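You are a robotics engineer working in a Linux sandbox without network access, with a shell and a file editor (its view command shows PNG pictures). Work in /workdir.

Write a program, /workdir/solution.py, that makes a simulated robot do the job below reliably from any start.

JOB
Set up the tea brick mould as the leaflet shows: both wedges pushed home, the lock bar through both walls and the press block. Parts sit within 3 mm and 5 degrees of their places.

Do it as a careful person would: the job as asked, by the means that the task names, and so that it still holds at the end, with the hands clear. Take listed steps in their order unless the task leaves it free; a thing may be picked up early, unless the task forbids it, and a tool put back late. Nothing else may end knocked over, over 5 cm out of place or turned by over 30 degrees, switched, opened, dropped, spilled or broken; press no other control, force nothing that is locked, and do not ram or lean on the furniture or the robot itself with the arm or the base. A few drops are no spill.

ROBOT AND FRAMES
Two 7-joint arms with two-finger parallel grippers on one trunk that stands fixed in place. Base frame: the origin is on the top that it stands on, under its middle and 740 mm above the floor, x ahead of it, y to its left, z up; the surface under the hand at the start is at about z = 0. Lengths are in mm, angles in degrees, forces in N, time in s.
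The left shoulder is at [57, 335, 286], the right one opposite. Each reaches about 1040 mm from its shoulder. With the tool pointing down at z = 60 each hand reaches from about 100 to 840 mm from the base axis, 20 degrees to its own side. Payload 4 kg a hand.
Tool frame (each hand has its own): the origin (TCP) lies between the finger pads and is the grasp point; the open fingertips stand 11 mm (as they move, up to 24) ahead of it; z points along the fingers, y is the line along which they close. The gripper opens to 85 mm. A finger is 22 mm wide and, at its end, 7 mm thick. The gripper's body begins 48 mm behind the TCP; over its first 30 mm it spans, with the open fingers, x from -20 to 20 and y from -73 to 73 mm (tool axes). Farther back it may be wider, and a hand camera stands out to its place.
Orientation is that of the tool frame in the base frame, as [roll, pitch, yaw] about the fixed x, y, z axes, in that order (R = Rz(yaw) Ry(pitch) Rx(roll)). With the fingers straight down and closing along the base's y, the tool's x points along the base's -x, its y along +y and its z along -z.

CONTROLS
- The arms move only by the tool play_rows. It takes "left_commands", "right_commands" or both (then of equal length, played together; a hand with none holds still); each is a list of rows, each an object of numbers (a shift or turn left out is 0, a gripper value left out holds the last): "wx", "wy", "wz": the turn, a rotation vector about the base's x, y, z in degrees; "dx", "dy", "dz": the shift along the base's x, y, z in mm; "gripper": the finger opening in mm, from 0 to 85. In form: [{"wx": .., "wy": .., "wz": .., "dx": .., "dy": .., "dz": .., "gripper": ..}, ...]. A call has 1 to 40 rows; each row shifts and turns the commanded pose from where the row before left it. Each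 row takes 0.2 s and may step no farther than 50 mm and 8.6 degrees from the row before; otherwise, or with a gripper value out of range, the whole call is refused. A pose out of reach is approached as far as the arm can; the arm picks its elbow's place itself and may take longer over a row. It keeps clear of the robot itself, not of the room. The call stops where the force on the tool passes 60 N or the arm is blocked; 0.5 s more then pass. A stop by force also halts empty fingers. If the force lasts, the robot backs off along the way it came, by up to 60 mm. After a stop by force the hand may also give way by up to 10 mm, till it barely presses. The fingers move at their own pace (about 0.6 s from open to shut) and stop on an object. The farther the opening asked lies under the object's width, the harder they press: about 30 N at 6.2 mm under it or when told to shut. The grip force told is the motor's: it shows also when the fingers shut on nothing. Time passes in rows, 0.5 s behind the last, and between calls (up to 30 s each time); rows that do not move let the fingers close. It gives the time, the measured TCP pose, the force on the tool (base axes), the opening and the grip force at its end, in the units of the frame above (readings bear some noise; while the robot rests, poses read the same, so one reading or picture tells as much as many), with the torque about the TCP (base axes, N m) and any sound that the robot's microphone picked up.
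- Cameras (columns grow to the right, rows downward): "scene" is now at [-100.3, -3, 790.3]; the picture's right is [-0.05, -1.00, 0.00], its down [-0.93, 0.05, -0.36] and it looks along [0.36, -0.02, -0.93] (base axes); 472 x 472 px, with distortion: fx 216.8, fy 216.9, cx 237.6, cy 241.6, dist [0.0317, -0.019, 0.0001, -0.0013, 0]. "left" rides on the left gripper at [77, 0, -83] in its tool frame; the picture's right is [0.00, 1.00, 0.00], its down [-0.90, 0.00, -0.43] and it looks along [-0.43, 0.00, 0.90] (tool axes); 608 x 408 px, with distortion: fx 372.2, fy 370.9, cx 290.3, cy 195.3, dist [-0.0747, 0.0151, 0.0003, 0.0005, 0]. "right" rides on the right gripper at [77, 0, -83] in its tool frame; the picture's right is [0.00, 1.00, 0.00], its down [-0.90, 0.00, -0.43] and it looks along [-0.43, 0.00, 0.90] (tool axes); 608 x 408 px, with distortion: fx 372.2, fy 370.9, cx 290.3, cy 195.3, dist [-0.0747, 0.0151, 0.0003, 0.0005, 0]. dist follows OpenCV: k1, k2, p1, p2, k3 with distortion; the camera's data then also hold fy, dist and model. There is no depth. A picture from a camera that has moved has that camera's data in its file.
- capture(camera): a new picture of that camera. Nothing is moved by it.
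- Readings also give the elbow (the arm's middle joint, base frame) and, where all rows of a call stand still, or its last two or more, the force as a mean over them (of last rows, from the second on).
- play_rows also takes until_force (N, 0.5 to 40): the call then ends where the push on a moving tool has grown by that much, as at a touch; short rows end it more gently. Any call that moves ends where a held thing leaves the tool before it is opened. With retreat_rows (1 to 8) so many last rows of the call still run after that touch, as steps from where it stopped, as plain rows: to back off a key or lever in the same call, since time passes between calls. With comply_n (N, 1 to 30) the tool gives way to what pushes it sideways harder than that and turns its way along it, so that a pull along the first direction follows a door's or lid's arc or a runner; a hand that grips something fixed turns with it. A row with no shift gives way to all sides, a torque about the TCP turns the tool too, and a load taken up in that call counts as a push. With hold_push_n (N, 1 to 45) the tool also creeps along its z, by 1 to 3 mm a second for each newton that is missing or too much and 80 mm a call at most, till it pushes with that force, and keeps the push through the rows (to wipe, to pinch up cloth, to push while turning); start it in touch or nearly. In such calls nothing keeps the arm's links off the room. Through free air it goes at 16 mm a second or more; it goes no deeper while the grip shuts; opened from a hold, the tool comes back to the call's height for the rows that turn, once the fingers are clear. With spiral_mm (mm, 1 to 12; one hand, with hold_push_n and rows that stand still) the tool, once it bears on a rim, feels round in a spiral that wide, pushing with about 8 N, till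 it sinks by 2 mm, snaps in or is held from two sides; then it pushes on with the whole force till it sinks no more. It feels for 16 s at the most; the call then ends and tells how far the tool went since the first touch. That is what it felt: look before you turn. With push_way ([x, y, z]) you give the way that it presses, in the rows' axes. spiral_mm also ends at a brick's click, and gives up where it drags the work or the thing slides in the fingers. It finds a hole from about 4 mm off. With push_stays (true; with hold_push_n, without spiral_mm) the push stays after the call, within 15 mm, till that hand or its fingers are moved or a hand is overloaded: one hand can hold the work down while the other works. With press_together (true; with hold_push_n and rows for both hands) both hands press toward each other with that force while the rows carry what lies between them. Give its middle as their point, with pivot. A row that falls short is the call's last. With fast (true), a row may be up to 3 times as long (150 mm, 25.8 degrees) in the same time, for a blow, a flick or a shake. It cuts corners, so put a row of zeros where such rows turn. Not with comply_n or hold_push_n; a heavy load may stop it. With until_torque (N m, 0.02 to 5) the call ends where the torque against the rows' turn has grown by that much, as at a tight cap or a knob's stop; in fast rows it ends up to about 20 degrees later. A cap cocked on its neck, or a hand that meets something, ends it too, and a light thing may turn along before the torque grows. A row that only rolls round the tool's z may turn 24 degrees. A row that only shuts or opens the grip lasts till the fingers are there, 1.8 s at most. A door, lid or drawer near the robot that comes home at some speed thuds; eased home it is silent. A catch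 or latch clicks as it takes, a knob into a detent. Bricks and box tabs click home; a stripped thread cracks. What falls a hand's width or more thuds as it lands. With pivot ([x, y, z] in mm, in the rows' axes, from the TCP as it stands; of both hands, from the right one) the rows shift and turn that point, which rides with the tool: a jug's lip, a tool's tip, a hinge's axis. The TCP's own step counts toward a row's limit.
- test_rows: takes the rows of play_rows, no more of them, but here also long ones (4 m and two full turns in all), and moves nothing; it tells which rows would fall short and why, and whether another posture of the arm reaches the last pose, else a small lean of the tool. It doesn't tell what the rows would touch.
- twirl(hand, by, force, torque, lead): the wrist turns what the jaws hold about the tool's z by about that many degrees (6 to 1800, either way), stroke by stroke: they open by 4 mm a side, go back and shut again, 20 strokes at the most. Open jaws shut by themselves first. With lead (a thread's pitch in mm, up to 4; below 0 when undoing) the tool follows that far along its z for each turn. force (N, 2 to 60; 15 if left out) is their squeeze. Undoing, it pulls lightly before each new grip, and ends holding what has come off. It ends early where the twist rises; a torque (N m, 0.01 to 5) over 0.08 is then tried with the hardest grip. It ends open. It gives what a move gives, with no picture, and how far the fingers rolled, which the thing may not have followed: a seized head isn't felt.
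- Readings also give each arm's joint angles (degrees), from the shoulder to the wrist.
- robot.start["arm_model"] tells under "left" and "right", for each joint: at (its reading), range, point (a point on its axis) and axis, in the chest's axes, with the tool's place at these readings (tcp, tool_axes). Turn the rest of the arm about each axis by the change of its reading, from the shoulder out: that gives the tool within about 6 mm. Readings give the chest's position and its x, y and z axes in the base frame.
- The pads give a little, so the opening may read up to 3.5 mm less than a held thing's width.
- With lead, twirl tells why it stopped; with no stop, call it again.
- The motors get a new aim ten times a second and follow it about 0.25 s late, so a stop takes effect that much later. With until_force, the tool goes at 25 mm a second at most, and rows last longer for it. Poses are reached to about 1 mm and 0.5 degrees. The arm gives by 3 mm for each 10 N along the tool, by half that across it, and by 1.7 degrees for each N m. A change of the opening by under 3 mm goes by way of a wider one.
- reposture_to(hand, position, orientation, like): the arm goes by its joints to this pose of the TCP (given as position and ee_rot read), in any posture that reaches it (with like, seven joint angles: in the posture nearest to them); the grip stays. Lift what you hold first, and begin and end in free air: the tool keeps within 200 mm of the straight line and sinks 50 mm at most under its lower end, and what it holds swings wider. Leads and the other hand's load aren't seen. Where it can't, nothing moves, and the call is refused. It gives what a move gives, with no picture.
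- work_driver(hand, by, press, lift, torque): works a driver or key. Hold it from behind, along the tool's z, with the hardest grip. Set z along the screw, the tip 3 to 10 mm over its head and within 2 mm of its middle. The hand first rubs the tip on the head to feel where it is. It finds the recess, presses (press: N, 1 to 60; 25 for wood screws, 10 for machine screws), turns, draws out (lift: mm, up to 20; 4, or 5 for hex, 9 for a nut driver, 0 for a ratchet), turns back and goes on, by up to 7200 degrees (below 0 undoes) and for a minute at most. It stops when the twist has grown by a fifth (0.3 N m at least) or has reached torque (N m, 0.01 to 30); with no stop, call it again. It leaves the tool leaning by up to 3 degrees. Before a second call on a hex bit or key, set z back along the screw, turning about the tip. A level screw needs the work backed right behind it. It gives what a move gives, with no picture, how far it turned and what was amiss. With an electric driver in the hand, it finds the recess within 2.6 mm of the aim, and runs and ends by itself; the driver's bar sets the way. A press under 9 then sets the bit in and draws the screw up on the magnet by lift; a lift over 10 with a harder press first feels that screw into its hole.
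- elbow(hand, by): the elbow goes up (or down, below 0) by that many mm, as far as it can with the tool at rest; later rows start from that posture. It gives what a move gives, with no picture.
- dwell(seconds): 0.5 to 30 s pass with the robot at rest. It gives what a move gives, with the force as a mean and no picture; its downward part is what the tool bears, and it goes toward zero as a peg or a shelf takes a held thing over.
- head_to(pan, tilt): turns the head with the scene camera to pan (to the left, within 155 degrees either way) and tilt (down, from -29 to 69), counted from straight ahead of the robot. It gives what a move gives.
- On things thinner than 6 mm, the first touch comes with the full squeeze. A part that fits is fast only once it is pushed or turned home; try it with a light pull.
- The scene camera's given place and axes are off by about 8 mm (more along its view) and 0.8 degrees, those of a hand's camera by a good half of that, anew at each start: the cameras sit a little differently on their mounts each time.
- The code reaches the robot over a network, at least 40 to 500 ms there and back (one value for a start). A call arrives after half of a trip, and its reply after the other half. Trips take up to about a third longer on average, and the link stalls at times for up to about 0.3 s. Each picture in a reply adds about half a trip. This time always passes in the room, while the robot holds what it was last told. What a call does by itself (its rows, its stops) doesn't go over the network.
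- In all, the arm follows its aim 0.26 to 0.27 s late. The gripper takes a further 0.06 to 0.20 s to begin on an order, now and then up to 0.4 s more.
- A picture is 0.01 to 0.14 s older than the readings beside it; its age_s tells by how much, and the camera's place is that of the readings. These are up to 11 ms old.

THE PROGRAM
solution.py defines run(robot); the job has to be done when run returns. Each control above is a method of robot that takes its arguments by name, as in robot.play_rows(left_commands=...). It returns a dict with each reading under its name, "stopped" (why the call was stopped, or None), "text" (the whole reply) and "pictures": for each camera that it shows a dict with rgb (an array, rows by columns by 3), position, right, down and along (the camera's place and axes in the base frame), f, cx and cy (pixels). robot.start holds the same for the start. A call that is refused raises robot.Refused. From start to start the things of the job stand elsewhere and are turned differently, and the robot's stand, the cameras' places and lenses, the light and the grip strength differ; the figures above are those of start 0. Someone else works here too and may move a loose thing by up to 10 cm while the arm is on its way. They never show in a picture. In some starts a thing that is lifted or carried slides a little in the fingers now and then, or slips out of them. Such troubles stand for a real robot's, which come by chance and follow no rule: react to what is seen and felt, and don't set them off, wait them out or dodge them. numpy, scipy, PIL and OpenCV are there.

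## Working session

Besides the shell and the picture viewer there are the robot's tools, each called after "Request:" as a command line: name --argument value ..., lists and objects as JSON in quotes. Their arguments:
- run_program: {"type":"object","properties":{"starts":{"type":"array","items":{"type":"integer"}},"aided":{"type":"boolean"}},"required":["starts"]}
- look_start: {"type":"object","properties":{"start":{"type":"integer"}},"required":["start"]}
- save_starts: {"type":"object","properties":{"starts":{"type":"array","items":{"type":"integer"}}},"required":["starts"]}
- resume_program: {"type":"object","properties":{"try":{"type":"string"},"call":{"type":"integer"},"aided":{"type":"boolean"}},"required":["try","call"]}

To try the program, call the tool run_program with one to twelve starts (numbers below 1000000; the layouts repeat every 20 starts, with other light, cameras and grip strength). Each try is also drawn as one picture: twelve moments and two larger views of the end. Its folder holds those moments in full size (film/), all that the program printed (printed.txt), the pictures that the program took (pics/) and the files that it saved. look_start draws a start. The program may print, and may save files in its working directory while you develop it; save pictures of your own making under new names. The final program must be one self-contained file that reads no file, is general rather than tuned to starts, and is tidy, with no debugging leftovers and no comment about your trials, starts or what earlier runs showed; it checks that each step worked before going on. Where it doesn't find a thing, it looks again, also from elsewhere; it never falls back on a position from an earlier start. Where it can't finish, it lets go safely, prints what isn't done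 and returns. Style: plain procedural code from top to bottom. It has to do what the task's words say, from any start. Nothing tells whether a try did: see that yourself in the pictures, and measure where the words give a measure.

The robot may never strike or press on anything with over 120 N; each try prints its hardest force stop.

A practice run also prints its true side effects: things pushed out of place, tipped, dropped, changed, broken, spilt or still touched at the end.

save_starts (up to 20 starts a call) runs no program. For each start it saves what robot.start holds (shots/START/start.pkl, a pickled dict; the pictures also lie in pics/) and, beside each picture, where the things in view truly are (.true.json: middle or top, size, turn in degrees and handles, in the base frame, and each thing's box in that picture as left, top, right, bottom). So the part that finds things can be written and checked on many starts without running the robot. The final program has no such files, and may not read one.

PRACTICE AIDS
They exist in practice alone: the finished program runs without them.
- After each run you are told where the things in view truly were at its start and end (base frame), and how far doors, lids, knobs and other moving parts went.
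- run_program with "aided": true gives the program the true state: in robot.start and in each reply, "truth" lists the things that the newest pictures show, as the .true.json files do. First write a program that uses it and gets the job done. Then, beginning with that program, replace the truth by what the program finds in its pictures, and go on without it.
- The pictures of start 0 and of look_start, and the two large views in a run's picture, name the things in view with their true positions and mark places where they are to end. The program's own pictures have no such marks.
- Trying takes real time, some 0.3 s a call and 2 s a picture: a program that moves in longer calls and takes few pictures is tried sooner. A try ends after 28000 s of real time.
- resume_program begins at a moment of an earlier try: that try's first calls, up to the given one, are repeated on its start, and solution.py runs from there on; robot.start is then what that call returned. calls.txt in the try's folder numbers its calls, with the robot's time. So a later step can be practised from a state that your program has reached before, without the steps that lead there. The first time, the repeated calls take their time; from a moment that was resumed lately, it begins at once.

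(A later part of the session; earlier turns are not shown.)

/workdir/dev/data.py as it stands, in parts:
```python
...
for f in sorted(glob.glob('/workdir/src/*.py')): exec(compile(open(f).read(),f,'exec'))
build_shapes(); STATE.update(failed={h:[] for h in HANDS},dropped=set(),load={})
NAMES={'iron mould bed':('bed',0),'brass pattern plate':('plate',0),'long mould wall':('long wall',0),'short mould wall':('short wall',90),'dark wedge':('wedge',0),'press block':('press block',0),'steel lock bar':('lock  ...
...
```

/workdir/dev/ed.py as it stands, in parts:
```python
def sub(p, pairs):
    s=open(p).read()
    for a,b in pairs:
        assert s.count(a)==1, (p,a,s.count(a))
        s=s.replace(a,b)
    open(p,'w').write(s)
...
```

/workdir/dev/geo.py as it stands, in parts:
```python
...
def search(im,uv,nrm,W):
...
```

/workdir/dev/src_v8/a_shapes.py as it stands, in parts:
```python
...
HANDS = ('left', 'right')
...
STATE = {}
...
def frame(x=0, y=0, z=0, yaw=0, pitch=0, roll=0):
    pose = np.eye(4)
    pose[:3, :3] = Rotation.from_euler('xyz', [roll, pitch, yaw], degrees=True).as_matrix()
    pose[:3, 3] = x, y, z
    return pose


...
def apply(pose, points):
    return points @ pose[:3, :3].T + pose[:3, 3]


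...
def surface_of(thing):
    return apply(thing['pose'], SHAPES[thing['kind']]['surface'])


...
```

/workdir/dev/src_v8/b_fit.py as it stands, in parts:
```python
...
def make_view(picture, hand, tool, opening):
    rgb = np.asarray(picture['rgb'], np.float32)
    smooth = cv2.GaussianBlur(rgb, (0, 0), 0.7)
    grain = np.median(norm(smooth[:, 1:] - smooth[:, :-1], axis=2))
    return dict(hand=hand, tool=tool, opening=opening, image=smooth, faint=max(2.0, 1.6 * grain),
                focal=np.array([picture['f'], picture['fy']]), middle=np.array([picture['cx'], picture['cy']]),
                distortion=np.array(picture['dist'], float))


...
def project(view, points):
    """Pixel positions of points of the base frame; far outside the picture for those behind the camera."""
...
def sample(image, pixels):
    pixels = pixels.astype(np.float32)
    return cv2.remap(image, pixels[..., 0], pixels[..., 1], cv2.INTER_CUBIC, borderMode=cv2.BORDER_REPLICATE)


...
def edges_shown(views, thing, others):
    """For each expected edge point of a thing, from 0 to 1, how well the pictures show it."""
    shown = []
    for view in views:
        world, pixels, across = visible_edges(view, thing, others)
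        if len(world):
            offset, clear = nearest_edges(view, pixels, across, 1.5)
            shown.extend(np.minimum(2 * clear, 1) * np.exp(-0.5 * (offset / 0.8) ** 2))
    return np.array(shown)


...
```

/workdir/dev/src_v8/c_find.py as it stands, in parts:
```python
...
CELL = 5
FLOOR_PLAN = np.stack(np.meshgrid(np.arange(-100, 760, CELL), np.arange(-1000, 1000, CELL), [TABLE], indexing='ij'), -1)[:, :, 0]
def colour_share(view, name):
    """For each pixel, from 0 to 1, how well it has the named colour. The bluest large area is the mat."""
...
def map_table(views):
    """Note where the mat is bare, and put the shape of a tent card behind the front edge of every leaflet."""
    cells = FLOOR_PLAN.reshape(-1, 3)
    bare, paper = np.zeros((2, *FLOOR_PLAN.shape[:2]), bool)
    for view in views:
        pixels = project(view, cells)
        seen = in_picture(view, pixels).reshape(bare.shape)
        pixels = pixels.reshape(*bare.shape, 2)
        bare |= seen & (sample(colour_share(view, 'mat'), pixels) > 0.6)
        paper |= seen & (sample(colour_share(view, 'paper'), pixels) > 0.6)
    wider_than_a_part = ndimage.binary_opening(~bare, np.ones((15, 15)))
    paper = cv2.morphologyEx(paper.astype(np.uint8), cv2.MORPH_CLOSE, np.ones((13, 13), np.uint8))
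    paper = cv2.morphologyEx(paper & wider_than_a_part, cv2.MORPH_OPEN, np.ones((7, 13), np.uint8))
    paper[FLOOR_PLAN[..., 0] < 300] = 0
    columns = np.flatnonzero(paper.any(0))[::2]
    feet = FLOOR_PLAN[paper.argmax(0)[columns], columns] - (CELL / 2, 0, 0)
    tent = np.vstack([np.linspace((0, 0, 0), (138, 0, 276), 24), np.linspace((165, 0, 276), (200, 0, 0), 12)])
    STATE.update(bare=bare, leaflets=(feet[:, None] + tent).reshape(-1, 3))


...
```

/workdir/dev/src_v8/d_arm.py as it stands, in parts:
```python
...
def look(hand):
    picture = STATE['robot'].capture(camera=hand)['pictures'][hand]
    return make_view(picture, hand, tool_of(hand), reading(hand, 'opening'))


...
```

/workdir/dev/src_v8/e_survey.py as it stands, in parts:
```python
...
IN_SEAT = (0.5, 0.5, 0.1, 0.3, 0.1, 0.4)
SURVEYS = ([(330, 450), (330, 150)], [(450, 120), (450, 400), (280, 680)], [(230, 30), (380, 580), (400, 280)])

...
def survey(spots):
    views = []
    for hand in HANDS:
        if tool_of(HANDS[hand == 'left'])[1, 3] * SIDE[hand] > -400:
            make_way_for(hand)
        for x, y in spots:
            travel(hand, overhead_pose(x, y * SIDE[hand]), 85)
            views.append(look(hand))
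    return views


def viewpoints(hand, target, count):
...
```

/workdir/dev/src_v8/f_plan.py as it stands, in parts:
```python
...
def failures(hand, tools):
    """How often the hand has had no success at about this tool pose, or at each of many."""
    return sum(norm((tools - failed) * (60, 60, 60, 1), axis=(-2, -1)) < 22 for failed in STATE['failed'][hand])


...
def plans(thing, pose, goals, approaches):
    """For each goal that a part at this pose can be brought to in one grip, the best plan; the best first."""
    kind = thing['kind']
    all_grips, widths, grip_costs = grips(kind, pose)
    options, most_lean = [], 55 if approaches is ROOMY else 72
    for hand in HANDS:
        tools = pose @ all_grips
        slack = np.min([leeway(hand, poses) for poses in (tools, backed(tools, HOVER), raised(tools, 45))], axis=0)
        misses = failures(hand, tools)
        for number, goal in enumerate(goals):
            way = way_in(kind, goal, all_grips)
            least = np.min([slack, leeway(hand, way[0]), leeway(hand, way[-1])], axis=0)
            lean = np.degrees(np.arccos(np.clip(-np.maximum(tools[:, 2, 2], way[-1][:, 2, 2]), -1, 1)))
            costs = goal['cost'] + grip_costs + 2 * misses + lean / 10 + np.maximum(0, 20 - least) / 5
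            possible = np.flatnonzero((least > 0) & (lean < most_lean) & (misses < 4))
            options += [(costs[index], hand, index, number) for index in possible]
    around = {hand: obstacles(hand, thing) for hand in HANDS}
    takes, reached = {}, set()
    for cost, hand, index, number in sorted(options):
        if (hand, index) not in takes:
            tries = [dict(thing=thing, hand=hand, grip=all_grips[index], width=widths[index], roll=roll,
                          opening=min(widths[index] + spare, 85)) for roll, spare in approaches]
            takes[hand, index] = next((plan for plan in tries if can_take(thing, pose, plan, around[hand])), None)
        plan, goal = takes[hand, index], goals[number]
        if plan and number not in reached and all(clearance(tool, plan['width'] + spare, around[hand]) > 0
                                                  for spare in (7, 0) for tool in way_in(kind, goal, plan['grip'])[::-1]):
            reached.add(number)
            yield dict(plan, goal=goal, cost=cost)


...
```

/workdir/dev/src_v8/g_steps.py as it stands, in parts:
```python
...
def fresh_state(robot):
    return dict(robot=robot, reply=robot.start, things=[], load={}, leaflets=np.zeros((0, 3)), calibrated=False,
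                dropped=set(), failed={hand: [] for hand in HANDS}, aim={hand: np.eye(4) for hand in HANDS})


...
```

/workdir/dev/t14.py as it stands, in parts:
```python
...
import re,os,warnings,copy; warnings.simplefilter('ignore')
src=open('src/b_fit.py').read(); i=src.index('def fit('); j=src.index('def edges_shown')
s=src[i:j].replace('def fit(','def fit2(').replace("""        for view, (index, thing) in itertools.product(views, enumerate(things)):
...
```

View /tmp/a.png

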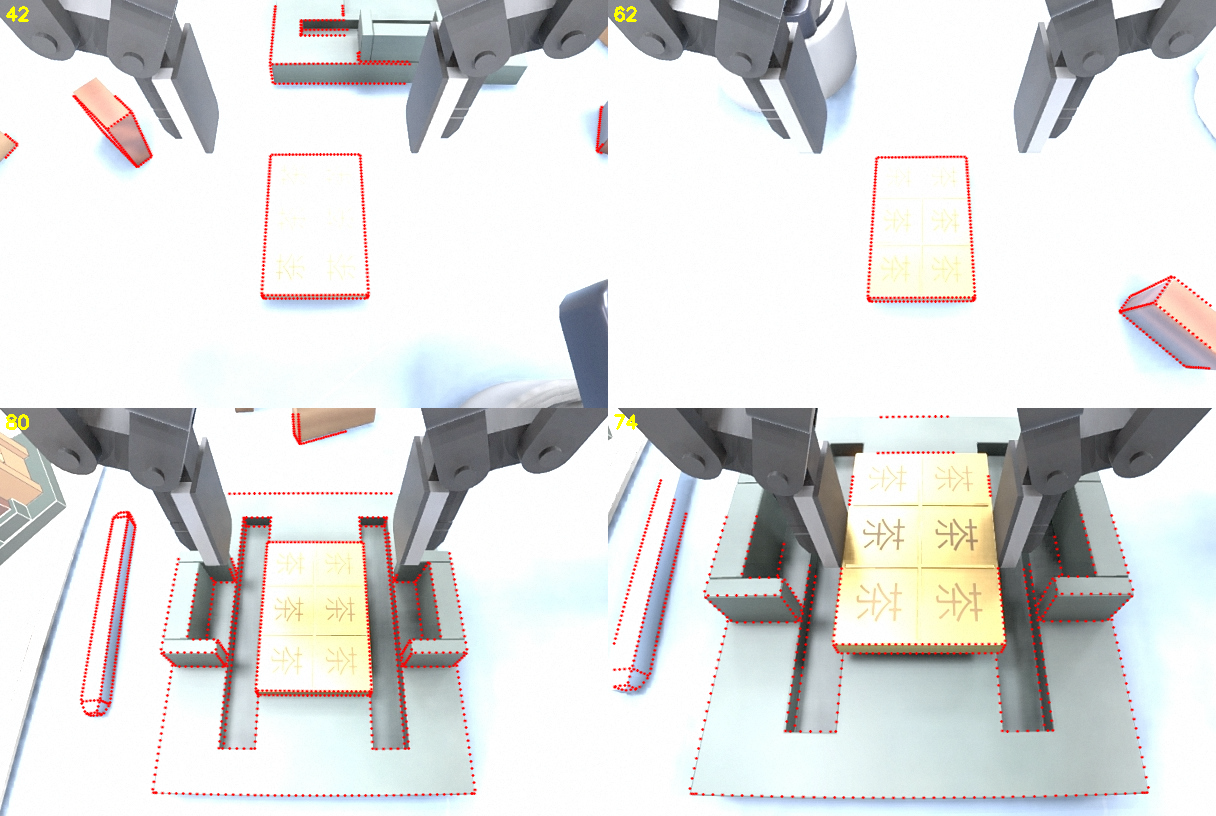

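```bash
cd /workdir && cat > dev/expo.py <<'EOF'
import glob,re,numpy as np,cv2,sys
R={}
for f in sorted(glob.glob('runs/*/pics/000_[lr]*.png'))+glob.glob('shots/*/pics/000_[lr]*.png'):
    n=int(re.search(r'(?:start|shots/)(\d+)',f)[1]); h='l' if 'left' in f else 'r'
    if (n,h) in R: continue
    im=cv2.imread(f); R[n,h]=((im.min(2)>245).mean(),(im.max(2)>250).mean(),np.median(im[...,1]),f)
print(len(R))
for k,v in sorted(R.items(),key=lambda kv:-kv[1][2])[:10]: print(k,np.round(v[:3],2),v[3])
for k,v in sorted(R.items(),key=lambda kv:kv[1][2])[:6]: print(k,np.round(v[:3],2),v[3])
EOF
python dev/expo.py; python - <<'EOF'
import cv2,numpy as np,glob
fs=sorted(glob.glob('/workdir/runs/039_start221/pics/*.png'))
print([(f[-13:-4].strip('/'),int(np.median(cv2.imread(f)[...,1]))) for f in fs[:60]])
ims=[cv2.resize(cv2.imread(f),(456,306)) for f in fs[:2]+fs[3:10]]
cv2.imwrite('/tmp/a.png',np.vstack([np.hstack(ims[i:i+3]) for i in range(0,9,3)]))
EOF
```

```text
238
(221, 'r') [  0.75   0.81 254.  ] runs/039_start221/pics/000_right.png
(51, 'r') [  0.2    0.23 191.  ] runs/023_start51/pics/000_right.png
(107, 'l') [6.00e-02 1.40e-01 1.76e+02] runs/031_start107/pics/000_left.png
(25, 'r') [0.00e+00 4.00e-02 1.69e+02] runs/020_start25/pics/000_right.png
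(34, 'l') [0.00e+00 5.00e-02 1.65e+02] runs/021_start34/pics/000_left.png
(0, 'l') [0.00e+00 2.00e-02 1.62e+02] runs/008_start0/pics/000_left.png
(56, 'l') [  0.   0. 162.] runs/023_start56/pics/000_left.png
(1, 'l') [0.00e+00 1.00e-02 1.61e+02] runs/002_start1/pics/000_left.png
(28, 'r') [  0.   0. 161.] runs/020_start28/pics/000_right.png
(49, 'r') [0.00e+00 6.00e-02 1.61e+02] runs/023_start49/pics/000_right.png
(125, 'r') [ 0.  0. 99.] runs/032_start125/pics/000_right.png
(45, 'l') [  0.   0. 103.] runs/023_start45/pics/000_left.png
(226, 'r') [  0.   0. 106.] runs/039_start226/pics/000_right.png
(24, 'r') [  0.   0. 107.] runs/020_start24/pics/000_right.png
(32, 'r') [  0.   0. 108.] runs/020_start32/pics/000_right.png
(32, 'l') [  0.   0. 110.] runs/020_start32/pics/000_left.png
[('000_left', 126), ('000_right', 254), ('000_scene', 113), ('007_left', 116), ('010_left', 130), ('014_right', 255), ('017_right', 255), ('021_right', 253), ('024_right', 254), ('027_right', 253), ('030_right', 253), ('040_left', 110), ('043_left', 114), ('046_left', 110), ('049_left', 110), ('060_right', 254), ('069_left', 114), ('072_left', 130), ('078_right', 255), ('081_right', 254), ('086_right', 255), ('097_right', 253), ('100_right', 227), ('107_right', 253), ('115_left', 129), ('118_left', 130), ('123_right', 255), ('126_right', 254), ('132_left', 129), ('134_left', 134), ('136_left', 90), ('140_right', 254), ('142_right', 255), ('144_right', 255), ('148_left', 126), ('151_left', 122), ('154_left', 128), ('158_right', 255), ('162_right', 255), ('164_right', 255), ('170_left', 130), ('179_left', 112), ('182_left', 106), ('188_left', 112), ('192_left', 119), ('200_left', 95), ('203_left', 84), ('210_left', 99), ('213_left', 117), ('223_left', 110), ('226_left', 110), ('234_left', 101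), ('243_right', 254), ('251_right', 253), ('254_right', 253), ('258_right', 252), ('266_right', 252), ('270_right', 255), ('280_right', 254), ('283_right', 254)]
```

View /tmp/a.png

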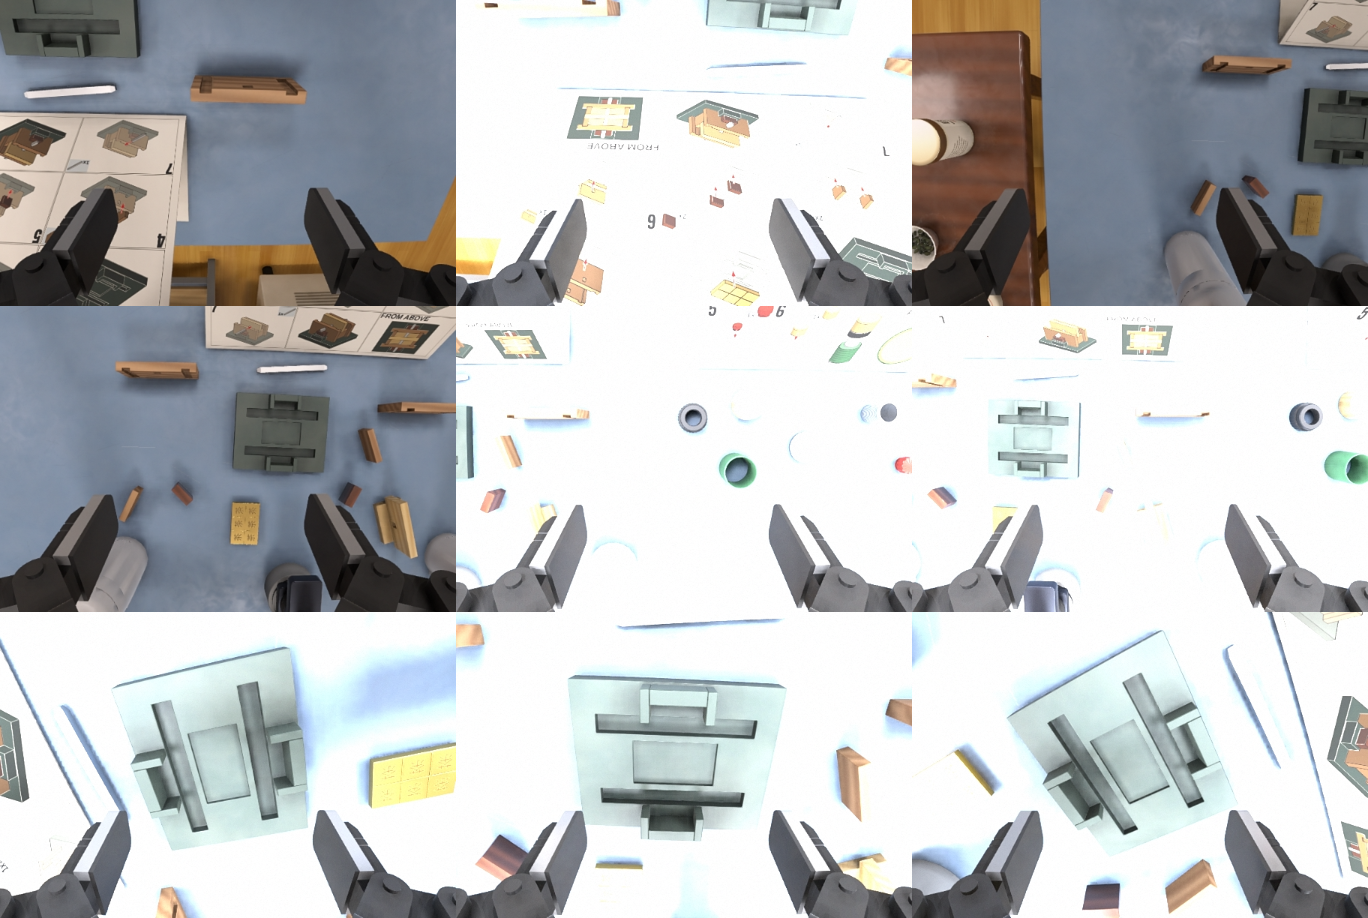

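```bash
cd /workdir && cat > dev/t29.py <<'EOF'
exec(open('/workdir/dev/t20.py').read().split("if __name__")[0])
ims=[]
for R in sys.argv[1:]:
    D=pickle.load(open(f'runs/{R}/views.pkl','rb')); st=D['states'][min(k for k in D['states'] if isinstance(k,int))]; STATE.update(st)
    views=[make_view(dict(v['pic'],rgb=v['pic']['rgb'] if v['pic']['rgb'].ndim==3 else cv2.imdecode(v['pic']['rgb'],1)),v['hand'],v['tool'],v['opening']) for v in D['views'][:4]]
    row=[]
    for k in range(2):
        im=cv2.cvtColor(STATE['bare'].astype(np.uint8)*160,cv2.COLOR_GRAY2BGR); L=STATE['leaflets']
        for p in L[L[:,2]<1]:
            i,j=((p-FLOOR_PLAN[0,0])//CELL).astype(int)[:2]; cv2.circle(im,(j,i),1,(0,0,255),-1)
        row.append(cv2.resize(im[::-1,::-1],None,fx=1.7,fy=1.7)); map_table(views)
    ims.append(np.hstack(row))
cv2.imwrite('/tmp/a.png',np.vstack(ims))
EOF
python - <<'EOF'
exec(open('dev/ed.py').read())
sub('src/c_find.py',[("""        bare |= seen & (sample(colour_share(view, 'mat'), pixels) > 0.6)
""","""        bare |= seen & (sample(colour_share(view, 'mat') * ~view['blown out'], pixels) > 0.6)
""")])
sub('src/b_fit.py',[("""faint=max(2.0, 1.6 * grain),
""","""faint=max(2.0, 1.6 * grain), white=smooth.min(2) > 235,
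""")])
sub('src/c_find.py',[("view['blown out']","view['white']")])
EOF
python dev/t29.py 039_start221 023_start51 031_start107 039_start223
```

```text
(no output)
```

View /tmp/a.png

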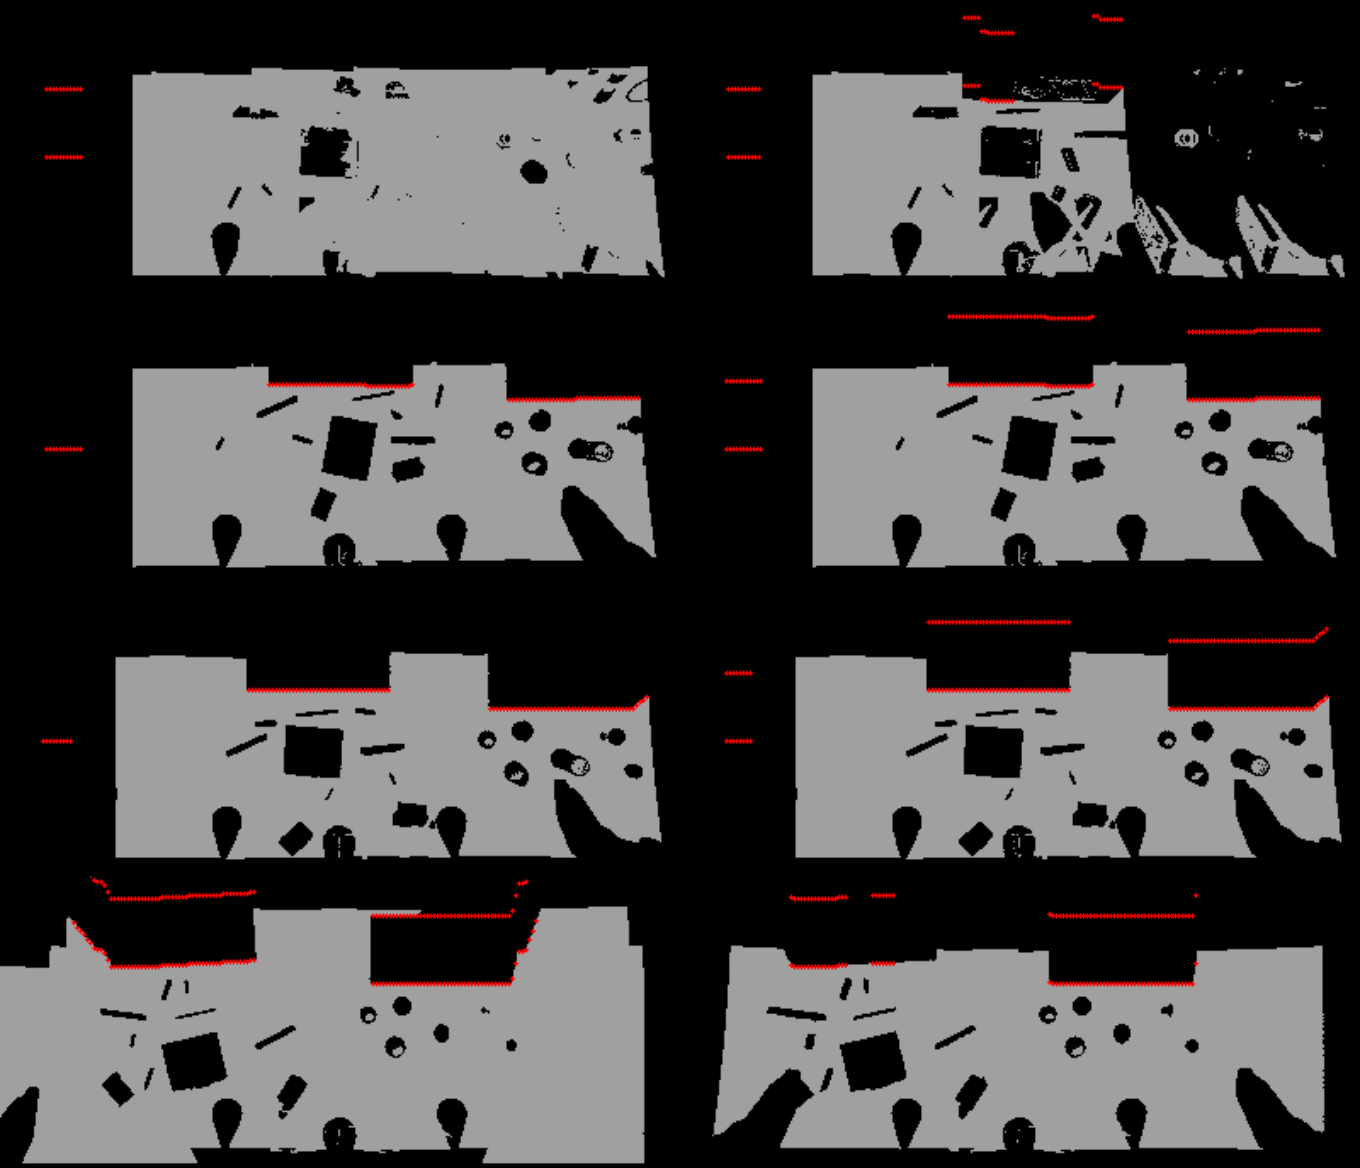

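```bash
cd /workdir && cp dev/src_v8/c_find.py dev/src_v8/b_fit.py src/ && cat > dev/t30.py <<'EOF'
exec(open('/workdir/dev/t20.py').read().split("if __name__")[0])
LEAF={0:(544,60,-90),1:(555,-46,-92),2:(598,-72,-88),3:(594,459,-87),4:(580,55,-83),5:(598,-107,-90),6:(595,45,-91),7:(544,60,-90),8:(568,-145,-97),9:(575,37,-85),10:(592,165,-89),11:(581,-6,-91),12:(594,10,-90),13:(565,-113,-89),14:(600,-119,-90),15:(538,-47,-92),16:(600,-53,-92),17:(561,-72,-87),18:(544,65,-88),19:(487,142,-89)}
if not os.path.exists('/tmp/first4.pkl'):
    out={}
    for f in sorted(glob.glob('runs/0[23]*/views.pkl')):
        D=pickle.load(open(f,'rb')); n=int(f.split('start')[1].split('/')[0]); ks=[k for k in D['states'] if isinstance(k,int)]
        if D['views'] and D['views'][0]['n']<9 and ks and int(f[5:8])>=24:
            vs=[v for v in D['views'] if v['n']<=min(ks) and abs(v['tool'][2,3]-415.7)<2]
            for v in vs:
                if v['pic']['rgb'].ndim==3: v['pic']['rgb']=cv2.imencode('.jpg',v['pic']['rgb'],[1,97])[1]
            out[n]=(D['state']['mount'],vs,D['states'][min(ks)]['things'])
    pickle.dump(out,open('/tmp/first4.pkl','wb'))
for n,(m,vs,things) in sorted(pickle.load(open('/tmp/first4.pkl','rb')).items(),key=lambda kv:(kv[0]%20,kv[0])):
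    STATE['mount']=m
    map_table([make_view(dict(v['pic'],rgb=cv2.imdecode(v['pic']['rgb'],1)),v['hand'],v['tool'],v['opening']) for v in vs])
    x,y,a=LEAF[n%20]; foot=apply(frame(x,y,0,a+90),np.linspace((-96.5,-210,0),(-96.5,210,0),43)); L=STATE['leaflets']; L=L[L[:,2]<1]
    d=KDTree(L[:,:2]).query(foot[:,:2])[0] if len(L) else np.full(43,999)
    front=L[::2]; own=np.vstack([surface_of(t) for t in things]); gap=KDTree(own[:,:2]).query(front[:,:2])[0].min() if len(L) else 0
    print(f'{n}({len(vs)}) miss {d.max():.0f} gap {gap:.0f}',end='; ' )
EOF
export OMP_NUM_THREADS=1 OPENBLAS_NUM_THREADS=1; python dev/t30.py
```

```text
60(4) miss 5 gap 26; 80(4) miss 7 gap 26; 100(4) miss 10 gap 26; 120(4) miss 11 gap 27; 220(4) miss 11 gap 27; 61(4) miss 10 gap 21; 81(4) miss 10 gap 21; 121(4) miss 10 gap 21; 221(4) miss 1014 gap 456; 82(4) miss 40 gap 34; 102(4) miss 50 gap 33; 122(4) miss 60 gap 32; 222(4) miss 45 gap 33; 63(10) miss 11 gap 44; 83(10) miss 11 gap 44; 103(10) miss 11 gap 43; 123(10) miss 11 gap 41; 223(10) miss 7 gap 43; 64(4) miss 9 gap 33; 84(4) miss 11 gap 38; 124(4) miss 20 gap 46; 224(4) miss 11 gap 38; 85(4) miss 14 gap 45; 105(4) miss 16 gap 45; 125(4) miss 14 gap 44; 225(4) miss 11 gap 45; 66(4) miss 7 gap 50; 86(4) miss 12 gap 53; 126(4) miss 7 gap 50; 226(4) miss 7 gap 50; 67(4) miss 5 gap 54; 87(4) miss 0 gap 55; 107(4) miss 5 gap 54; 127(4) miss 5 gap 55; 227(4) miss 5 gap 55; 68(4) miss 13 gap 29; 88(4) miss 15 gap 29; 128(4) miss 11 gap 29; 228(10) miss 11 gap 29; 69(4) miss 12 gap 42; 89(4) miss 12 gap 42; 109(4) miss 12 gap 42; 129(4) miss 7 gap 38; 70(4) miss 6 gap 38; 90(4) miss 6 gap 38; 91(4) miss 7 gap 19; 72(4) miss 5 gap 38; 92(4) miss 5 gap 38; 112(4) miss 7 gap 38; 93(4) miss 6 gap 19; 94(4) miss 249 gap 25; 75(4) miss 9 gap 67; 95(4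) miss 6 gap 62; 115(4) miss 7 gap 63; 96(4) miss 115 gap 40; 97(4) miss 7 gap 27; 237(4) miss 7 gap 27; 98(4) miss 18 gap 47; 99(10) miss 6 gap 29; 
```

```bash
cd /workdir && python - <<'EOF'
exec(open('dev/ed.py').read())
sub('src/b_fit.py',[("""    return dict(hand=hand, tool=tool, opening=opening, image=smooth, faint=max(2.0, 1.6 * grain),
                focal=np.array([picture['f'], picture['fy']]), middle=np.array([picture['cx'], picture['cy']]),
                distortion=np.array(picture['dist'], float))""","""    return dict(hand=hand, tool=tool, opening=opening, image=smooth, faint=max(2.0, 1.6 * grain),
                focal=np.array([picture['f'], picture['fy']]), middle=np.array([picture['cx'], picture['cy']]),
                distortion=np.array(picture['dist'], float), overexposed=np.median(smooth) > 235)""")])
sub('src/c_find.py',[("""    for view in views:
        pixels = project(view, cells)
""","""    for view in (view for view in views if not view['overexposed']):
        pixels = project(view, cells)
""")])
sub('src/e_survey.py',[("SURVEYS = ([(330, 450), (330, 150)], [(450, 120), (450, 400), (280, 680)], [(230, 30), (380, 580), (400, 280)])",
"SURVEYS = ([(330, 450), (440, 220), (330, 150)], [(450, 80), (450, 400), (280, 680)], [(230, 30), (380, 580), (380, 300)])"),
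("""            views.append(look(hand))
    return views
""","""            views.append(look(hand))
        STATE['overexposed'][hand] = views[-1]['overexposed']
    return views
""")])
sub('src/f_plan.py',[("""        misses = failures(hand, tools)
""","""        misses, poor_sight = failures(hand, tools), 6 * STATE['overexposed'][hand]
"""),("goal['cost'] + grip_costs + 2 * misses + lean / 10","goal['cost'] + grip_costs + poor_sight + 2 * misses + lean / 10")])
sub('src/g_steps.py',[("""                dropped=set(), failed={hand: [] for hand in HANDS}, aim={hand: np.eye(4) for hand in HANDS})""",
"""                dropped=set(), overexposed={}, failed={hand: [] for hand in HANDS}, aim={hand: np.eye(4) for hand in HANDS})""")])
sub('src/e_survey.py',[("(450, 80), (450, 400)","(450, 120), (450, 400)"),("(380, 580), (380, 300)","(380, 580), (400, 280)")])
EOF
sed -i "s/dropped=set(),load={})/dropped=set(),load={},overexposed={h:False for h in HANDS})/" dev/data.py
grep -n "SURVEYS =" src/e_survey.py; awk 'length>130' src/*.py; python build.py debug
```

```text
6:SURVEYS = ([(330, 450), (440, 220), (330, 150)], [(450, 120), (450, 400), (280, 680)], [(230, 30), (380, 580), (400, 280)])
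1863 lines
```

Request:
run_program --starts '[221,229,230,231,232,233,234,235,236,238]'

```text
start 221: the program ran to its end; ended at 6311 s after 1749 calls; force stops 0; side effects: none; picture: runs/040_start221/film.png
truly, at the start (base frame, mm): iron mould bed middle [311.0, 29.0, 19.0], turned -93.0 degrees; brass pattern plate middle [136.0, 92.0, 6.0], turned -2.0 degrees; long mould wall middle [419.0, 245.0, 36.0], turned -91.0 degrees; short mould wall middle [178.0, 307.0, 18.0], turned 63.0 degrees; dark wedge middle [200.0, 208.0, 19.0], turned -137.0 degrees; long mould wall middle [358.0, -226.0, 36.0], turned -90.0 degrees; short mould wall middle [289.0, -139.0, 18.0], turned 110.0 degrees; dark wedge middle [196.0, -103.0, 19.0], turned -26.0 degrees; press block middle [138.0, -200.0, 31.0], turned 16.0 degrees; steel lock bar middle [429.0, 8.0, 5.0], turned 3.0 degrees; brick mould leaflet middle [555.0, -47.0, 133.0], turned -92.0 degrees
truly, at the end (base frame, mm): iron mould bed middle [311.0, 29.0, 19.0], turned -93.0 degrees; long mould wall middle [276.0, 30.0, 46.0], turned 87.0 degrees; long mould wall middle [345.0, 27.0, 46.0], turned -93.0 degrees; dark wedge middle [260.0, 31.0, 37.0], turned 87.0 degrees; press block middle [311.0, 28.0, 71.0], turned 87.0 degrees; steel lock bar middle [426.0, 22.0, 5.0], turned 5.0 degrees; glass flask middle [295.0, -700.0, 60.0], turned -90.0 degrees; leaf basket middle [360.0, -830.0, 27.0], turned -90.0 degrees; tea flask leaflet middle [539.0, -700.0, 133.0], turned -90.0 degrees; grip sleeve middle [255.0, -565.0, 28.0], turned -90.0 degrees; bamboo flask cap middle [375.0, -585.0, 17.0], turned -90.0 degrees
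Setback: the wedge slipped out of the fingers
Setback: the lock bar slipped out of the fingers
Setback: no loose lock bar is to be seen
Setback: no loose lock bar is to be seen
Setback: no loose lock bar is to be seen
Setback: no loose lock bar is to be seen
Setback: no loose lock bar is to be seen
Setback: no loose lock bar is to be seen
Setback: no loose lock bar is to be seen
Setback: no loose lock bar is to be seen
Setback: no loose lock bar is to be seen
Not done: lock bar

start 229: the program ran to its end; ended at 1578 s after 540 calls; force stops 0; side effects: none; picture: runs/040_start229/film.png
truly, at the start (base frame, mm): iron mould bed middle [330.0, 9.0, 19.0], turned -174.0 degrees; brass pattern plate middle [295.0, 237.0, 6.0], turned 56.0 degrees; long mould wall middle [412.0, 198.0, 36.0], turned -80.0 degrees; short mould wall middle [187.0, 159.0, 18.0], turned -155.0 degrees; dark wedge middle [356.0, 333.0, 19.0], turned 62.0 degrees; long mould wall middle [394.0, -160.0, 36.0], turned -76.0 degrees; short mould wall middle [414.0, -295.0, 18.0], turned 119.0 degrees; dark wedge middle [233.0, -260.0, 19.0], turned 19.0 degrees; press block middle [153.0, 30.0, 31.0], turned 56.0 degrees; steel lock bar middle [293.0, -162.0, 5.0], turned -71.0 degrees; brick mould leaflet middle [575.0, 37.0, 133.0], turned -85.0 degrees; flask collar middle [350.0, -485.0, 15.0], turned -90.0 degrees
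truly, at the end (base frame, mm): iron mould bed middle [330.0, 10.0, 19.0], turned -174.0 degrees; long mould wall middle [326.0, 44.0, 46.0], turned 6.0 degrees; short mould wall middle [378.0, 14.0, 36.0], turned -174.0 degrees; dark wedge middle [335.0, -41.0, 37.0], turned -174.0 degrees; long mould wall middle [334.0, -25.0, 46.0], turned -174.0 degrees; short mould wall middle [283.0, 4.0, 36.0], turned -174.0 degrees; dark wedge middle [325.0, 60.0, 37.0], turned 6.0 degrees; press block middle [331.0, 9.0, 71.0], turned -174.0 degrees; steel lock bar middle [331.0, 7.0, 66.0], turned -174.0 degrees; glass flask middle [295.0, -700.0, 60.0], turned -90.0 degrees; tea tin middle [290.0, 790.0, 34.0], turned 90.0 degrees; leaf basket middle [360.0, -830.0, 27.0], turned -90.0 degrees; tea flask leaflet middle [539.0, -700.0, 133.0], turned -90.0 degrees; grip sleeve middle [255.0, -565.0, 28.0], turned -90.0 degrees; bamboo flask cap middle [375.0, -585.0, 17.0], turned -90.0 degrees
Setback: the plate slipped out of the fingers
Setback: the long wall slipped out of the fingers
Setback: the short wall slipped out of the fingers
The mould is set up.

start 230: the program ran to its end; ended at 1052 s after 378 calls; force stops 0; side effects: none; picture: runs/040_start230/film.png
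truly, at the start (base frame, mm): iron mould bed middle [219.0, 123.0, 19.0], turned 85.0 degrees; brass pattern plate middle [50.0, 192.0, 6.0], turned 46.0 degrees; long mould wall middle [350.0, 334.0, 36.0], turned -87.0 degrees; short mould wall middle [303.0, 309.0, 18.0], turned 15.0 degrees; dark wedge middle [440.0, 100.0, 19.0], turned -137.0 degrees; long mould wall middle [337.0, -149.0, 36.0], turned -93.0 degrees; short mould wall middle [173.0, -225.0, 18.0], turned 90.0 degrees; dark wedge middle [85.0, 61.0, 19.0], turned -16.0 degrees; press block middle [116.0, -124.0, 31.0], turned -98.0 degrees; steel lock bar middle [276.0, -44.0, 5.0], turned 92.0 degrees; brick mould leaflet middle [592.0, 165.0, 133.0], turned -89.0 degrees; flask collar middle [350.0, -385.0, 15.0], turned -90.0 degrees
truly, at the end (base frame, mm): iron mould bed middle [219.0, 123.0, 19.0], turned 85.0 degrees; long mould wall middle [185.0, 127.0, 46.0], turned 85.0 degrees; short mould wall middle [215.0, 75.0, 36.0], turned -95.0 degrees; dark wedge middle [169.0, 128.0, 37.0], turned 85.0 degrees; long mould wall middle [253.0, 121.0, 46.0], turned -95.0 degrees; short mould wall middle [223.0, 172.0, 36.0], turned 85.0 degrees; dark wedge middle [269.0, 119.0, 37.0], turned -95.0 degrees; press block middle [219.0, 124.0, 71.0], turned 85.0 degrees; steel lock bar middle [219.0, 124.0, 66.0], turned -95.0 degrees; leaf basket middle [360.0, -730.0, 27.0], turned -90.0 degrees; glass flask middle [295.0, -600.0, 60.0], turned -90.0 degrees; tea flask leaflet middle [539.0, -600.0, 133.0], turned -90.0 degrees
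Setback: the press block slipped out of the fingers
The mould is set up.

start 231: the program ran to its end; ended at 827 s after 307 calls; force stops 0; side effects: none; picture: runs/040_start231/film.png
truly, at the start (base frame, mm): iron mould bed middle [299.0, -30.0, 19.0], turned -10.0 degrees; brass pattern plate middle [135.0, 48.0, 6.0], turned -23.0 degrees; long mould wall middle [419.0, 183.0, 36.0], turned -67.0 degrees; short mould wall middle [324.0, 109.0, 18.0], turned 162.0 degrees; dark wedge middle [313.0, 351.0, 19.0], turned -32.0 degrees; long mould wall middle [322.0, -215.0, 36.0], turned -91.0 degrees; short mould wall middle [450.0, -294.0, 18.0], turned 76.0 degrees; dark wedge middle [396.0, -166.0, 19.0], turned 57.0 degrees; press block middle [237.0, -201.0, 31.0], turned 104.0 degrees; steel lock bar middle [448.0, -102.0, 5.0], turned -170.0 degrees; brick mould leaflet middle [581.0, -6.0, 133.0], turned -91.0 degrees; flask collar middle [350.0, -485.0, 15.0], turned -90.0 degrees
truly, at the end (base frame, mm): iron mould bed middle [299.0, -30.0, 19.0], turned -10.0 degrees; long mould wall middle [293.0, -64.0, 46.0], turned 170.0 degrees; short mould wall middle [347.0, -39.0, 36.0], turned 169.0 degrees; dark wedge middle [309.0, 19.0, 37.0], turned -10.0 degrees; long mould wall middle [306.0, 4.0, 46.0], turned -10.0 degrees; short mould wall middle [252.0, -22.0, 36.0], turned 169.0 degrees; dark wedge middle [290.0, -80.0, 37.0], turned 170.0 degrees; press block middle [300.0, -30.0, 71.0], turned -10.0 degrees; steel lock bar middle [299.0, -31.0, 66.0], turned -11.0 degrees; glass flask middle [295.0, -700.0, 60.0], turned -90.0 degrees; tea tin middle [290.0, 790.0, 34.0], turned 90.0 degrees; leaf basket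 middle [360.0, -830.0, 27.0], turned -90.0 degrees; tea flask leaflet middle [539.0, -700.0, 133.0], turned -90.0 degrees; grip sleeve middle [255.0, -565.0, 28.0], turned -90.0 degrees; bamboo flask cap middle [375.0, -585.0, 17.0], turned -90.0 degrees
Setback: the fingers met something on their way to the press block
The mould is set up.

start 232: the program ran to its end; ended at 740 s after 293 calls; force stops 0; side effects: none; picture: runs/040_start232/film.png
truly, at the start (base frame, mm): iron mould bed middle [273.0, 11.0, 19.0], turned -89.0 degrees; brass pattern plate middle [238.0, 197.0, 6.0], turned -107.0 degrees; long mould wall middle [391.0, 218.0, 36.0], turned -118.0 degrees; short mould wall middle [231.0, 360.0, 18.0], turned 62.0 degrees; dark wedge middle [432.0, -2.0, 19.0], turned 38.0 degrees; long mould wall middle [427.0, -237.0, 36.0], turned -113.0 degrees; short mould wall middle [119.0, 50.0, 18.0], turned -68.0 degrees; dark wedge middle [109.0, -199.0, 19.0], turned 155.0 degrees; press block middle [113.0, -78.0, 31.0], turned 30.0 degrees; steel lock bar middle [315.0, -168.0, 5.0], turned -7.0 degrees; brick mould leaflet middle [594.0, 10.0, 133.0], turned -90.0 degrees
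truly, at the end (base frame, mm): iron mould bed middle [273.0, 11.0, 19.0], turned -89.0 degrees; long mould wall middle [308.0, 12.0, 46.0], turned -89.0 degrees; short mould wall middle [273.0, 60.0, 36.0], turned -88.0 degrees; long mould wall middle [238.0, 10.0, 46.0], turned 91.0 degrees; short mould wall middle [275.0, -37.0, 36.0], turned -89.0 degrees; dark wedge middle [222.0, 10.0, 37.0], turned 91.0 degrees; press block middle [274.0, 11.0, 71.0], turned 91.0 degrees; steel lock bar middle [273.0, 11.0, 66.0], turned 92.0 degrees; glass flask middle [295.0, -700.0, 60.0], turned -90.0 degrees; tea tin middle [290.0, 790.0, 34.0], turned 90.0 degrees; leaf basket middle [360.0, -830.0, 27.0], turned -90.0 degrees; tea flask leaflet middle [539.0, -700.0, 133.0], turned -90.0 degrees; grip sleeve middle [255.0, -565.0, 28.0], turned -90.0 degrees; bamboo flask cap middle [375.0, -585.0, 17.0], turned -90.0 degrees
The mould is set up.

start 233: the program ran to its end; ended at 1101 s after 402 calls; force stops 0; side effects: none; picture: runs/040_start233/film.png
truly, at the start (base frame, mm): iron mould bed middle [316.0, -16.0, 19.0], turned -94.0 degrees; brass pattern plate middle [161.0, 42.0, 6.0], turned -102.0 degrees; long mould wall middle [371.0, 259.0, 36.0], turned -90.0 degrees; short mould wall middle [435.0, 145.0, 18.0], turned 126.0 degrees; dark wedge middle [313.0, 222.0, 19.0], turned -176.0 degrees; long mould wall middle [390.0, -192.0, 36.0], turned -83.0 degrees; short mould wall middle [153.0, -103.0, 18.0], turned -73.0 degrees; dark wedge middle [336.0, -196.0, 19.0], turned -26.0 degrees; press block middle [244.0, -296.0, 31.0], turned -93.0 degrees; steel lock bar middle [436.0, 11.0, 5.0], turned -8.0 degrees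; brick mould leaflet middle [565.0, -113.0, 133.0], turned -89.0 degrees; flask collar middle [350.0, -485.0, 15.0], turned -90.0 degrees
truly, at the end (base frame, mm): iron mould bed middle [316.0, -16.0, 19.0], turned -94.0 degrees; long mould wall middle [350.0, -19.0, 46.0], turned -94.0 degrees; short mould wall middle [319.0, 32.0, 36.0], turned -94.0 degrees; dark wedge middle [265.0, -13.0, 37.0], turned 86.0 degrees; long mould wall middle [281.0, -14.0, 46.0], turned 86.0 degrees; short mould wall middle [312.0, -64.0, 36.0], turned -94.0 degrees; dark wedge middle [366.0, -20.0, 37.0], turned -94.0 degrees; press block middle [315.0, -16.0, 71.0], turned 86.0 degrees; steel lock bar middle [315.0, -17.0, 66.0], turned 86.0 degrees; glass flask middle [295.0, -700.0, 60.0], turned -90.0 degrees; tea tin middle [290.0, 790.0, 34.0], turned 90.0 degrees; leaf basket middle [360.0, -830.0, 27.0], turned -90.0 degrees; tea flask leaflet middle [539.0, -700.0, 133.0], turned -90.0 degrees; grip sleeve middle [255.0, -565.0, 28.0], turned -90.0 degrees; bamboo flask cap middle [375.0, -585.0, 17.0], turned -90.0 degrees
Setback: the wedge slipped out of the fingers
The mould is set up.

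start 234: the program ran to its end; ended at 1243 s after 464 calls; force stops 0; side effects: none; picture: runs/040_start234/film.png
truly, at the start (base frame, mm): iron mould bed middle [298.0, -104.0, 19.0], turned -82.0 degrees; brass pattern plate middle [318.0, 53.0, 6.0], turned -12.0 degrees; long mould wall middle [415.0, 92.0, 36.0], turned -77.0 degrees; short mould wall middle [463.0, -20.0, 18.0], turned -154.0 degrees; dark wedge middle [326.0, 235.0, 19.0], turned 83.0 degrees; long mould wall middle [455.0, -295.0, 36.0], turned -75.0 degrees; short mould wall middle [223.0, -267.0, 18.0], turned 42.0 degrees; dark wedge middle [366.0, -308.0, 19.0], turned -87.0 degrees; press block middle [110.0, -185.0, 31.0], turned -60.0 degrees; steel lock bar middle [204.0, 199.0, 5.0], turned 137.0 degrees; brick mould leaflet middle [600.0, -119.0, 133.0], turned -90.0 degrees; flask collar middle [350.0, -585.0, 15.0], turned -90.0 degrees
truly, at the end (base frame, mm): iron mould bed middle [298.0, -104.0, 19.0], turned -82.0 degrees; long mould wall middle [264.0, -109.0, 46.0], turned 98.0 degrees; short mould wall middle [292.0, -56.0, 36.0], turned -82.0 degrees; dark wedge middle [248.0, -111.0, 37.0], turned 98.0 degrees; long mould wall middle [332.0, -99.0, 46.0], turned -82.0 degrees; short mould wall middle [304.0, -152.0, 36.0], turned -82.0 degrees; dark wedge middle [348.0, -97.0, 37.0], turned -82.0 degrees; press block middle [298.0, -104.0, 71.0], turned 98.0 degrees; steel lock bar middle [298.0, -104.0, 66.0], turned 98.0 degrees; tea tin lid middle [290.0, 690.0, 81.0], turned 90.0 degrees; glass flask middle [295.0, -800.0, 60.0], turned -90.0 degrees; tea tin middle [290.0, 690.0, 34.0], turned 90.0 degrees; grip sleeve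 middle [255.0, -665.0, 28.0], turned -90.0 degrees; bamboo flask cap middle [375.0, -685.0, 17.0], turned -90.0 degrees; tea flask leaflet middle [539.0, -800.0, 133.0], turned -90.0 degrees; flask collar middle [350.0, -585.0, 15.0], turned -90.0 degrees
Setback: the plate slipped out of the fingers
Setback: the long wall slipped out of the fingers
The mould is set up.

start 235: the program ran to its end; ended at 740 s after 278 calls; force stops 0; side effects: none; picture: runs/040_start235/film.png
truly, at the start (base frame, mm): iron mould bed middle [278.0, -22.0, 19.0], turned -96.0 degrees; brass pattern plate middle [166.0, 233.0, 6.0], turned 122.0 degrees; long mould wall middle [342.0, 152.0, 36.0], turned -99.0 degrees; short mould wall middle [265.0, 214.0, 18.0], turned 143.0 degrees; dark wedge middle [322.0, 256.0, 19.0], turned -105.0 degrees; long mould wall middle [347.0, -278.0, 36.0], turned -93.0 degrees; short mould wall middle [399.0, -336.0, 18.0], turned 136.0 degrees; dark wedge middle [290.0, -345.0, 19.0], turned -146.0 degrees; press block middle [272.0, -218.0, 31.0], turned -67.0 degrees; steel lock bar middle [117.0, -46.0, 5.0], turned 176.0 degrees; brick mould leaflet middle [538.0, -47.0, 133.0], turned -92.0 degrees; flask collar middle [300.0, -535.0, 15.0], turned -90.0 degrees
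truly, at the end (base frame, mm): iron mould bed middle [278.0, -22.0, 19.0], turned -96.0 degrees; long mould wall middle [312.0, -25.0, 46.0], turned -96.0 degrees; short mould wall middle [283.0, 26.0, 36.0], turned -95.0 degrees; dark wedge middle [228.0, -16.0, 37.0], turned 84.0 degrees; long mould wall middle [244.0, -19.0, 46.0], turned 84.0 degrees; short mould wall middle [274.0, -70.0, 36.0], turned -95.0 degrees; press block middle [279.0, -22.0, 71.0], turned -96.0 degrees; steel lock bar middle [279.0, -23.0, 66.0], turned 85.0 degrees; glass flask middle [245.0, -750.0, 60.0], turned -90.0 degrees; tea flask leaflet middle [489.0, -750.0, 133.0], turned -90.0 degrees; tea tin middle [240.0, 740.0, 34.0], turned 90.0 degrees; leaf basket middle [310.0, -880.0, 27.0], turned -90.0 degrees; bamboo flask cap middle [325.0, -635.0, 17.0], turned -90.0 degrees; grip sleeve middle [205.0, -615.0, 28.0], turned -90.0 degrees; flask collar middle [300.0, -535.0, 15.0], turned -90.0 degrees
The mould is set up.

start 236: the program ran to its end; ended at 1005 s after 368 calls; force stops 0; side effects: none; picture: runs/040_start236/film.png
truly, at the start (base frame, mm): iron mould bed middle [301.0, -15.0, 19.0], turned -92.0 degrees; brass pattern plate middle [250.0, 133.0, 6.0], turned -18.0 degrees; long mould wall middle [455.0, 157.0, 36.0], turned -87.0 degrees; short mould wall middle [112.0, -44.0, 18.0], turned 78.0 degrees; dark wedge middle [159.0, 250.0, 19.0], turned -73.0 degrees; long mould wall middle [399.0, -286.0, 36.0], turned -88.0 degrees; short mould wall middle [434.0, -65.0, 18.0], turned 70.0 degrees; dark wedge middle [150.0, -172.0, 19.0], turned -147.0 degrees; press block middle [201.0, -324.0, 31.0], turned 15.0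 degrees; steel lock bar middle [268.0, -232.0, 5.0], turned 81.0 degrees; brick mould leaflet middle [600.0, -53.0, 133.0], turned -92.0 degrees
truly, at the end (base frame, mm): iron mould bed middle [301.0, -14.0, 19.0], turned -92.0 degrees; long mould wall middle [336.0, -16.0, 46.0], turned -92.0 degrees; short mould wall middle [300.0, -63.0, 36.0], turned 88.0 degrees; long mould wall middle [267.0, -14.0, 46.0], turned 88.0 degrees; short mould wall middle [304.0, 33.0, 36.0], turned 88.0 degrees; dark wedge middle [251.0, -12.0, 37.0], turned 88.0 degrees; press block middle [302.0, -15.0, 71.0], turned 87.0 degrees; steel lock bar middle [303.0, -15.0, 66.0], turned -92.0 degrees; tea tin lid middle [290.0, 740.0, 81.0], turned 90.0 degrees; glass flask middle [295.0, -750.0, 60.0], turned -90.0 degrees; tea tin middle [290.0, 740.0, 34.0], turned 90.0 degrees; tea flask leaflet middle [539.0, -750.0, 133.0], turned -90.0 degrees; leaf basket middle [360.0, -880.0, 27.0], turned -90.0 degrees; grip sleeve middle [255.0, -615.0, 28.0], turned -90.0 degrees; bamboo flask cap middle [375.0, -635.0, 17.0], turned -90.0 degrees; flask collar middle [350.0, -535.0, 15.0], turned -90.0 degrees
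Setback: the press block slipped out of the fingers
The mould is set up.

start 238: the program ran to its end; ended at 860 s after 308 calls; force stops 0; side effects: none; picture: runs/040_start238/film.png
truly, at the start (base frame, mm): iron mould bed middle [273.0, 47.0, 19.0], turned -173.0 degrees; brass pattern plate middle [250.0, 261.0, 6.0], turned -175.0 degrees; long mould wall middle [392.0, 206.0, 36.0], turned -93.0 degrees; short mould wall middle [76.0, 107.0, 18.0], turned -145.0 degrees; dark wedge middle [327.0, 330.0, 19.0], turned -26.0 degrees; long mould wall middle [273.0, -126.0, 36.0], turned -66.0 degrees; short mould wall middle [167.0, -180.0, 18.0], turned -179.0 degrees; dark wedge middle [370.0, -102.0, 19.0], turned 108.0 degrees; press block middle [81.0, -241.0, 31.0], turned -178.0 degrees; steel lock bar middle [243.0, 190.0, 5.0], turned -95.0 degrees; brick mould leaflet middle [544.0, 65.0, 133.0], turned -88.0 degrees; flask collar middle [300.0, -435.0, 15.0], turned -90.0 degrees
truly, at the end (base frame, mm): iron mould bed middle [273.0, 47.0, 19.0], turned -173.0 degrees; long mould wall middle [269.0, 81.0, 46.0], turned 7.0 degrees; short mould wall middle [225.0, 41.0, 36.0], turned 7.0 degrees; dark wedge middle [280.0, -3.0, 37.0], turned -173.0 degrees; long mould wall middle [277.0, 13.0, 46.0], turned -173.0 degrees; short mould wall middle [321.0, 53.0, 36.0], turned 7.0 degrees; dark wedge middle [267.0, 97.0, 37.0], turned 7.0 degrees; press block middle [273.0, 47.0, 71.0], turned -173.0 degrees; steel lock bar middle [274.0, 46.0, 66.0], turned -173.0 degrees; leaf basket middle [310.0, -780.0, 27.0], turned -90.0 degrees; glass flask middle [245.0, -650.0, 60.0], turned -90.0 degrees; tea flask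 leaflet middle [489.0, -650.0, 133.0], turned -90.0 degrees; bamboo flask cap middle [325.0, -535.0, 17.0], turned -90.0 degrees; grip sleeve middle [205.0, -515.0, 28.0], turned -90.0 degrees
Setback: the fingers did not close on the plate
The mould is set up.
```

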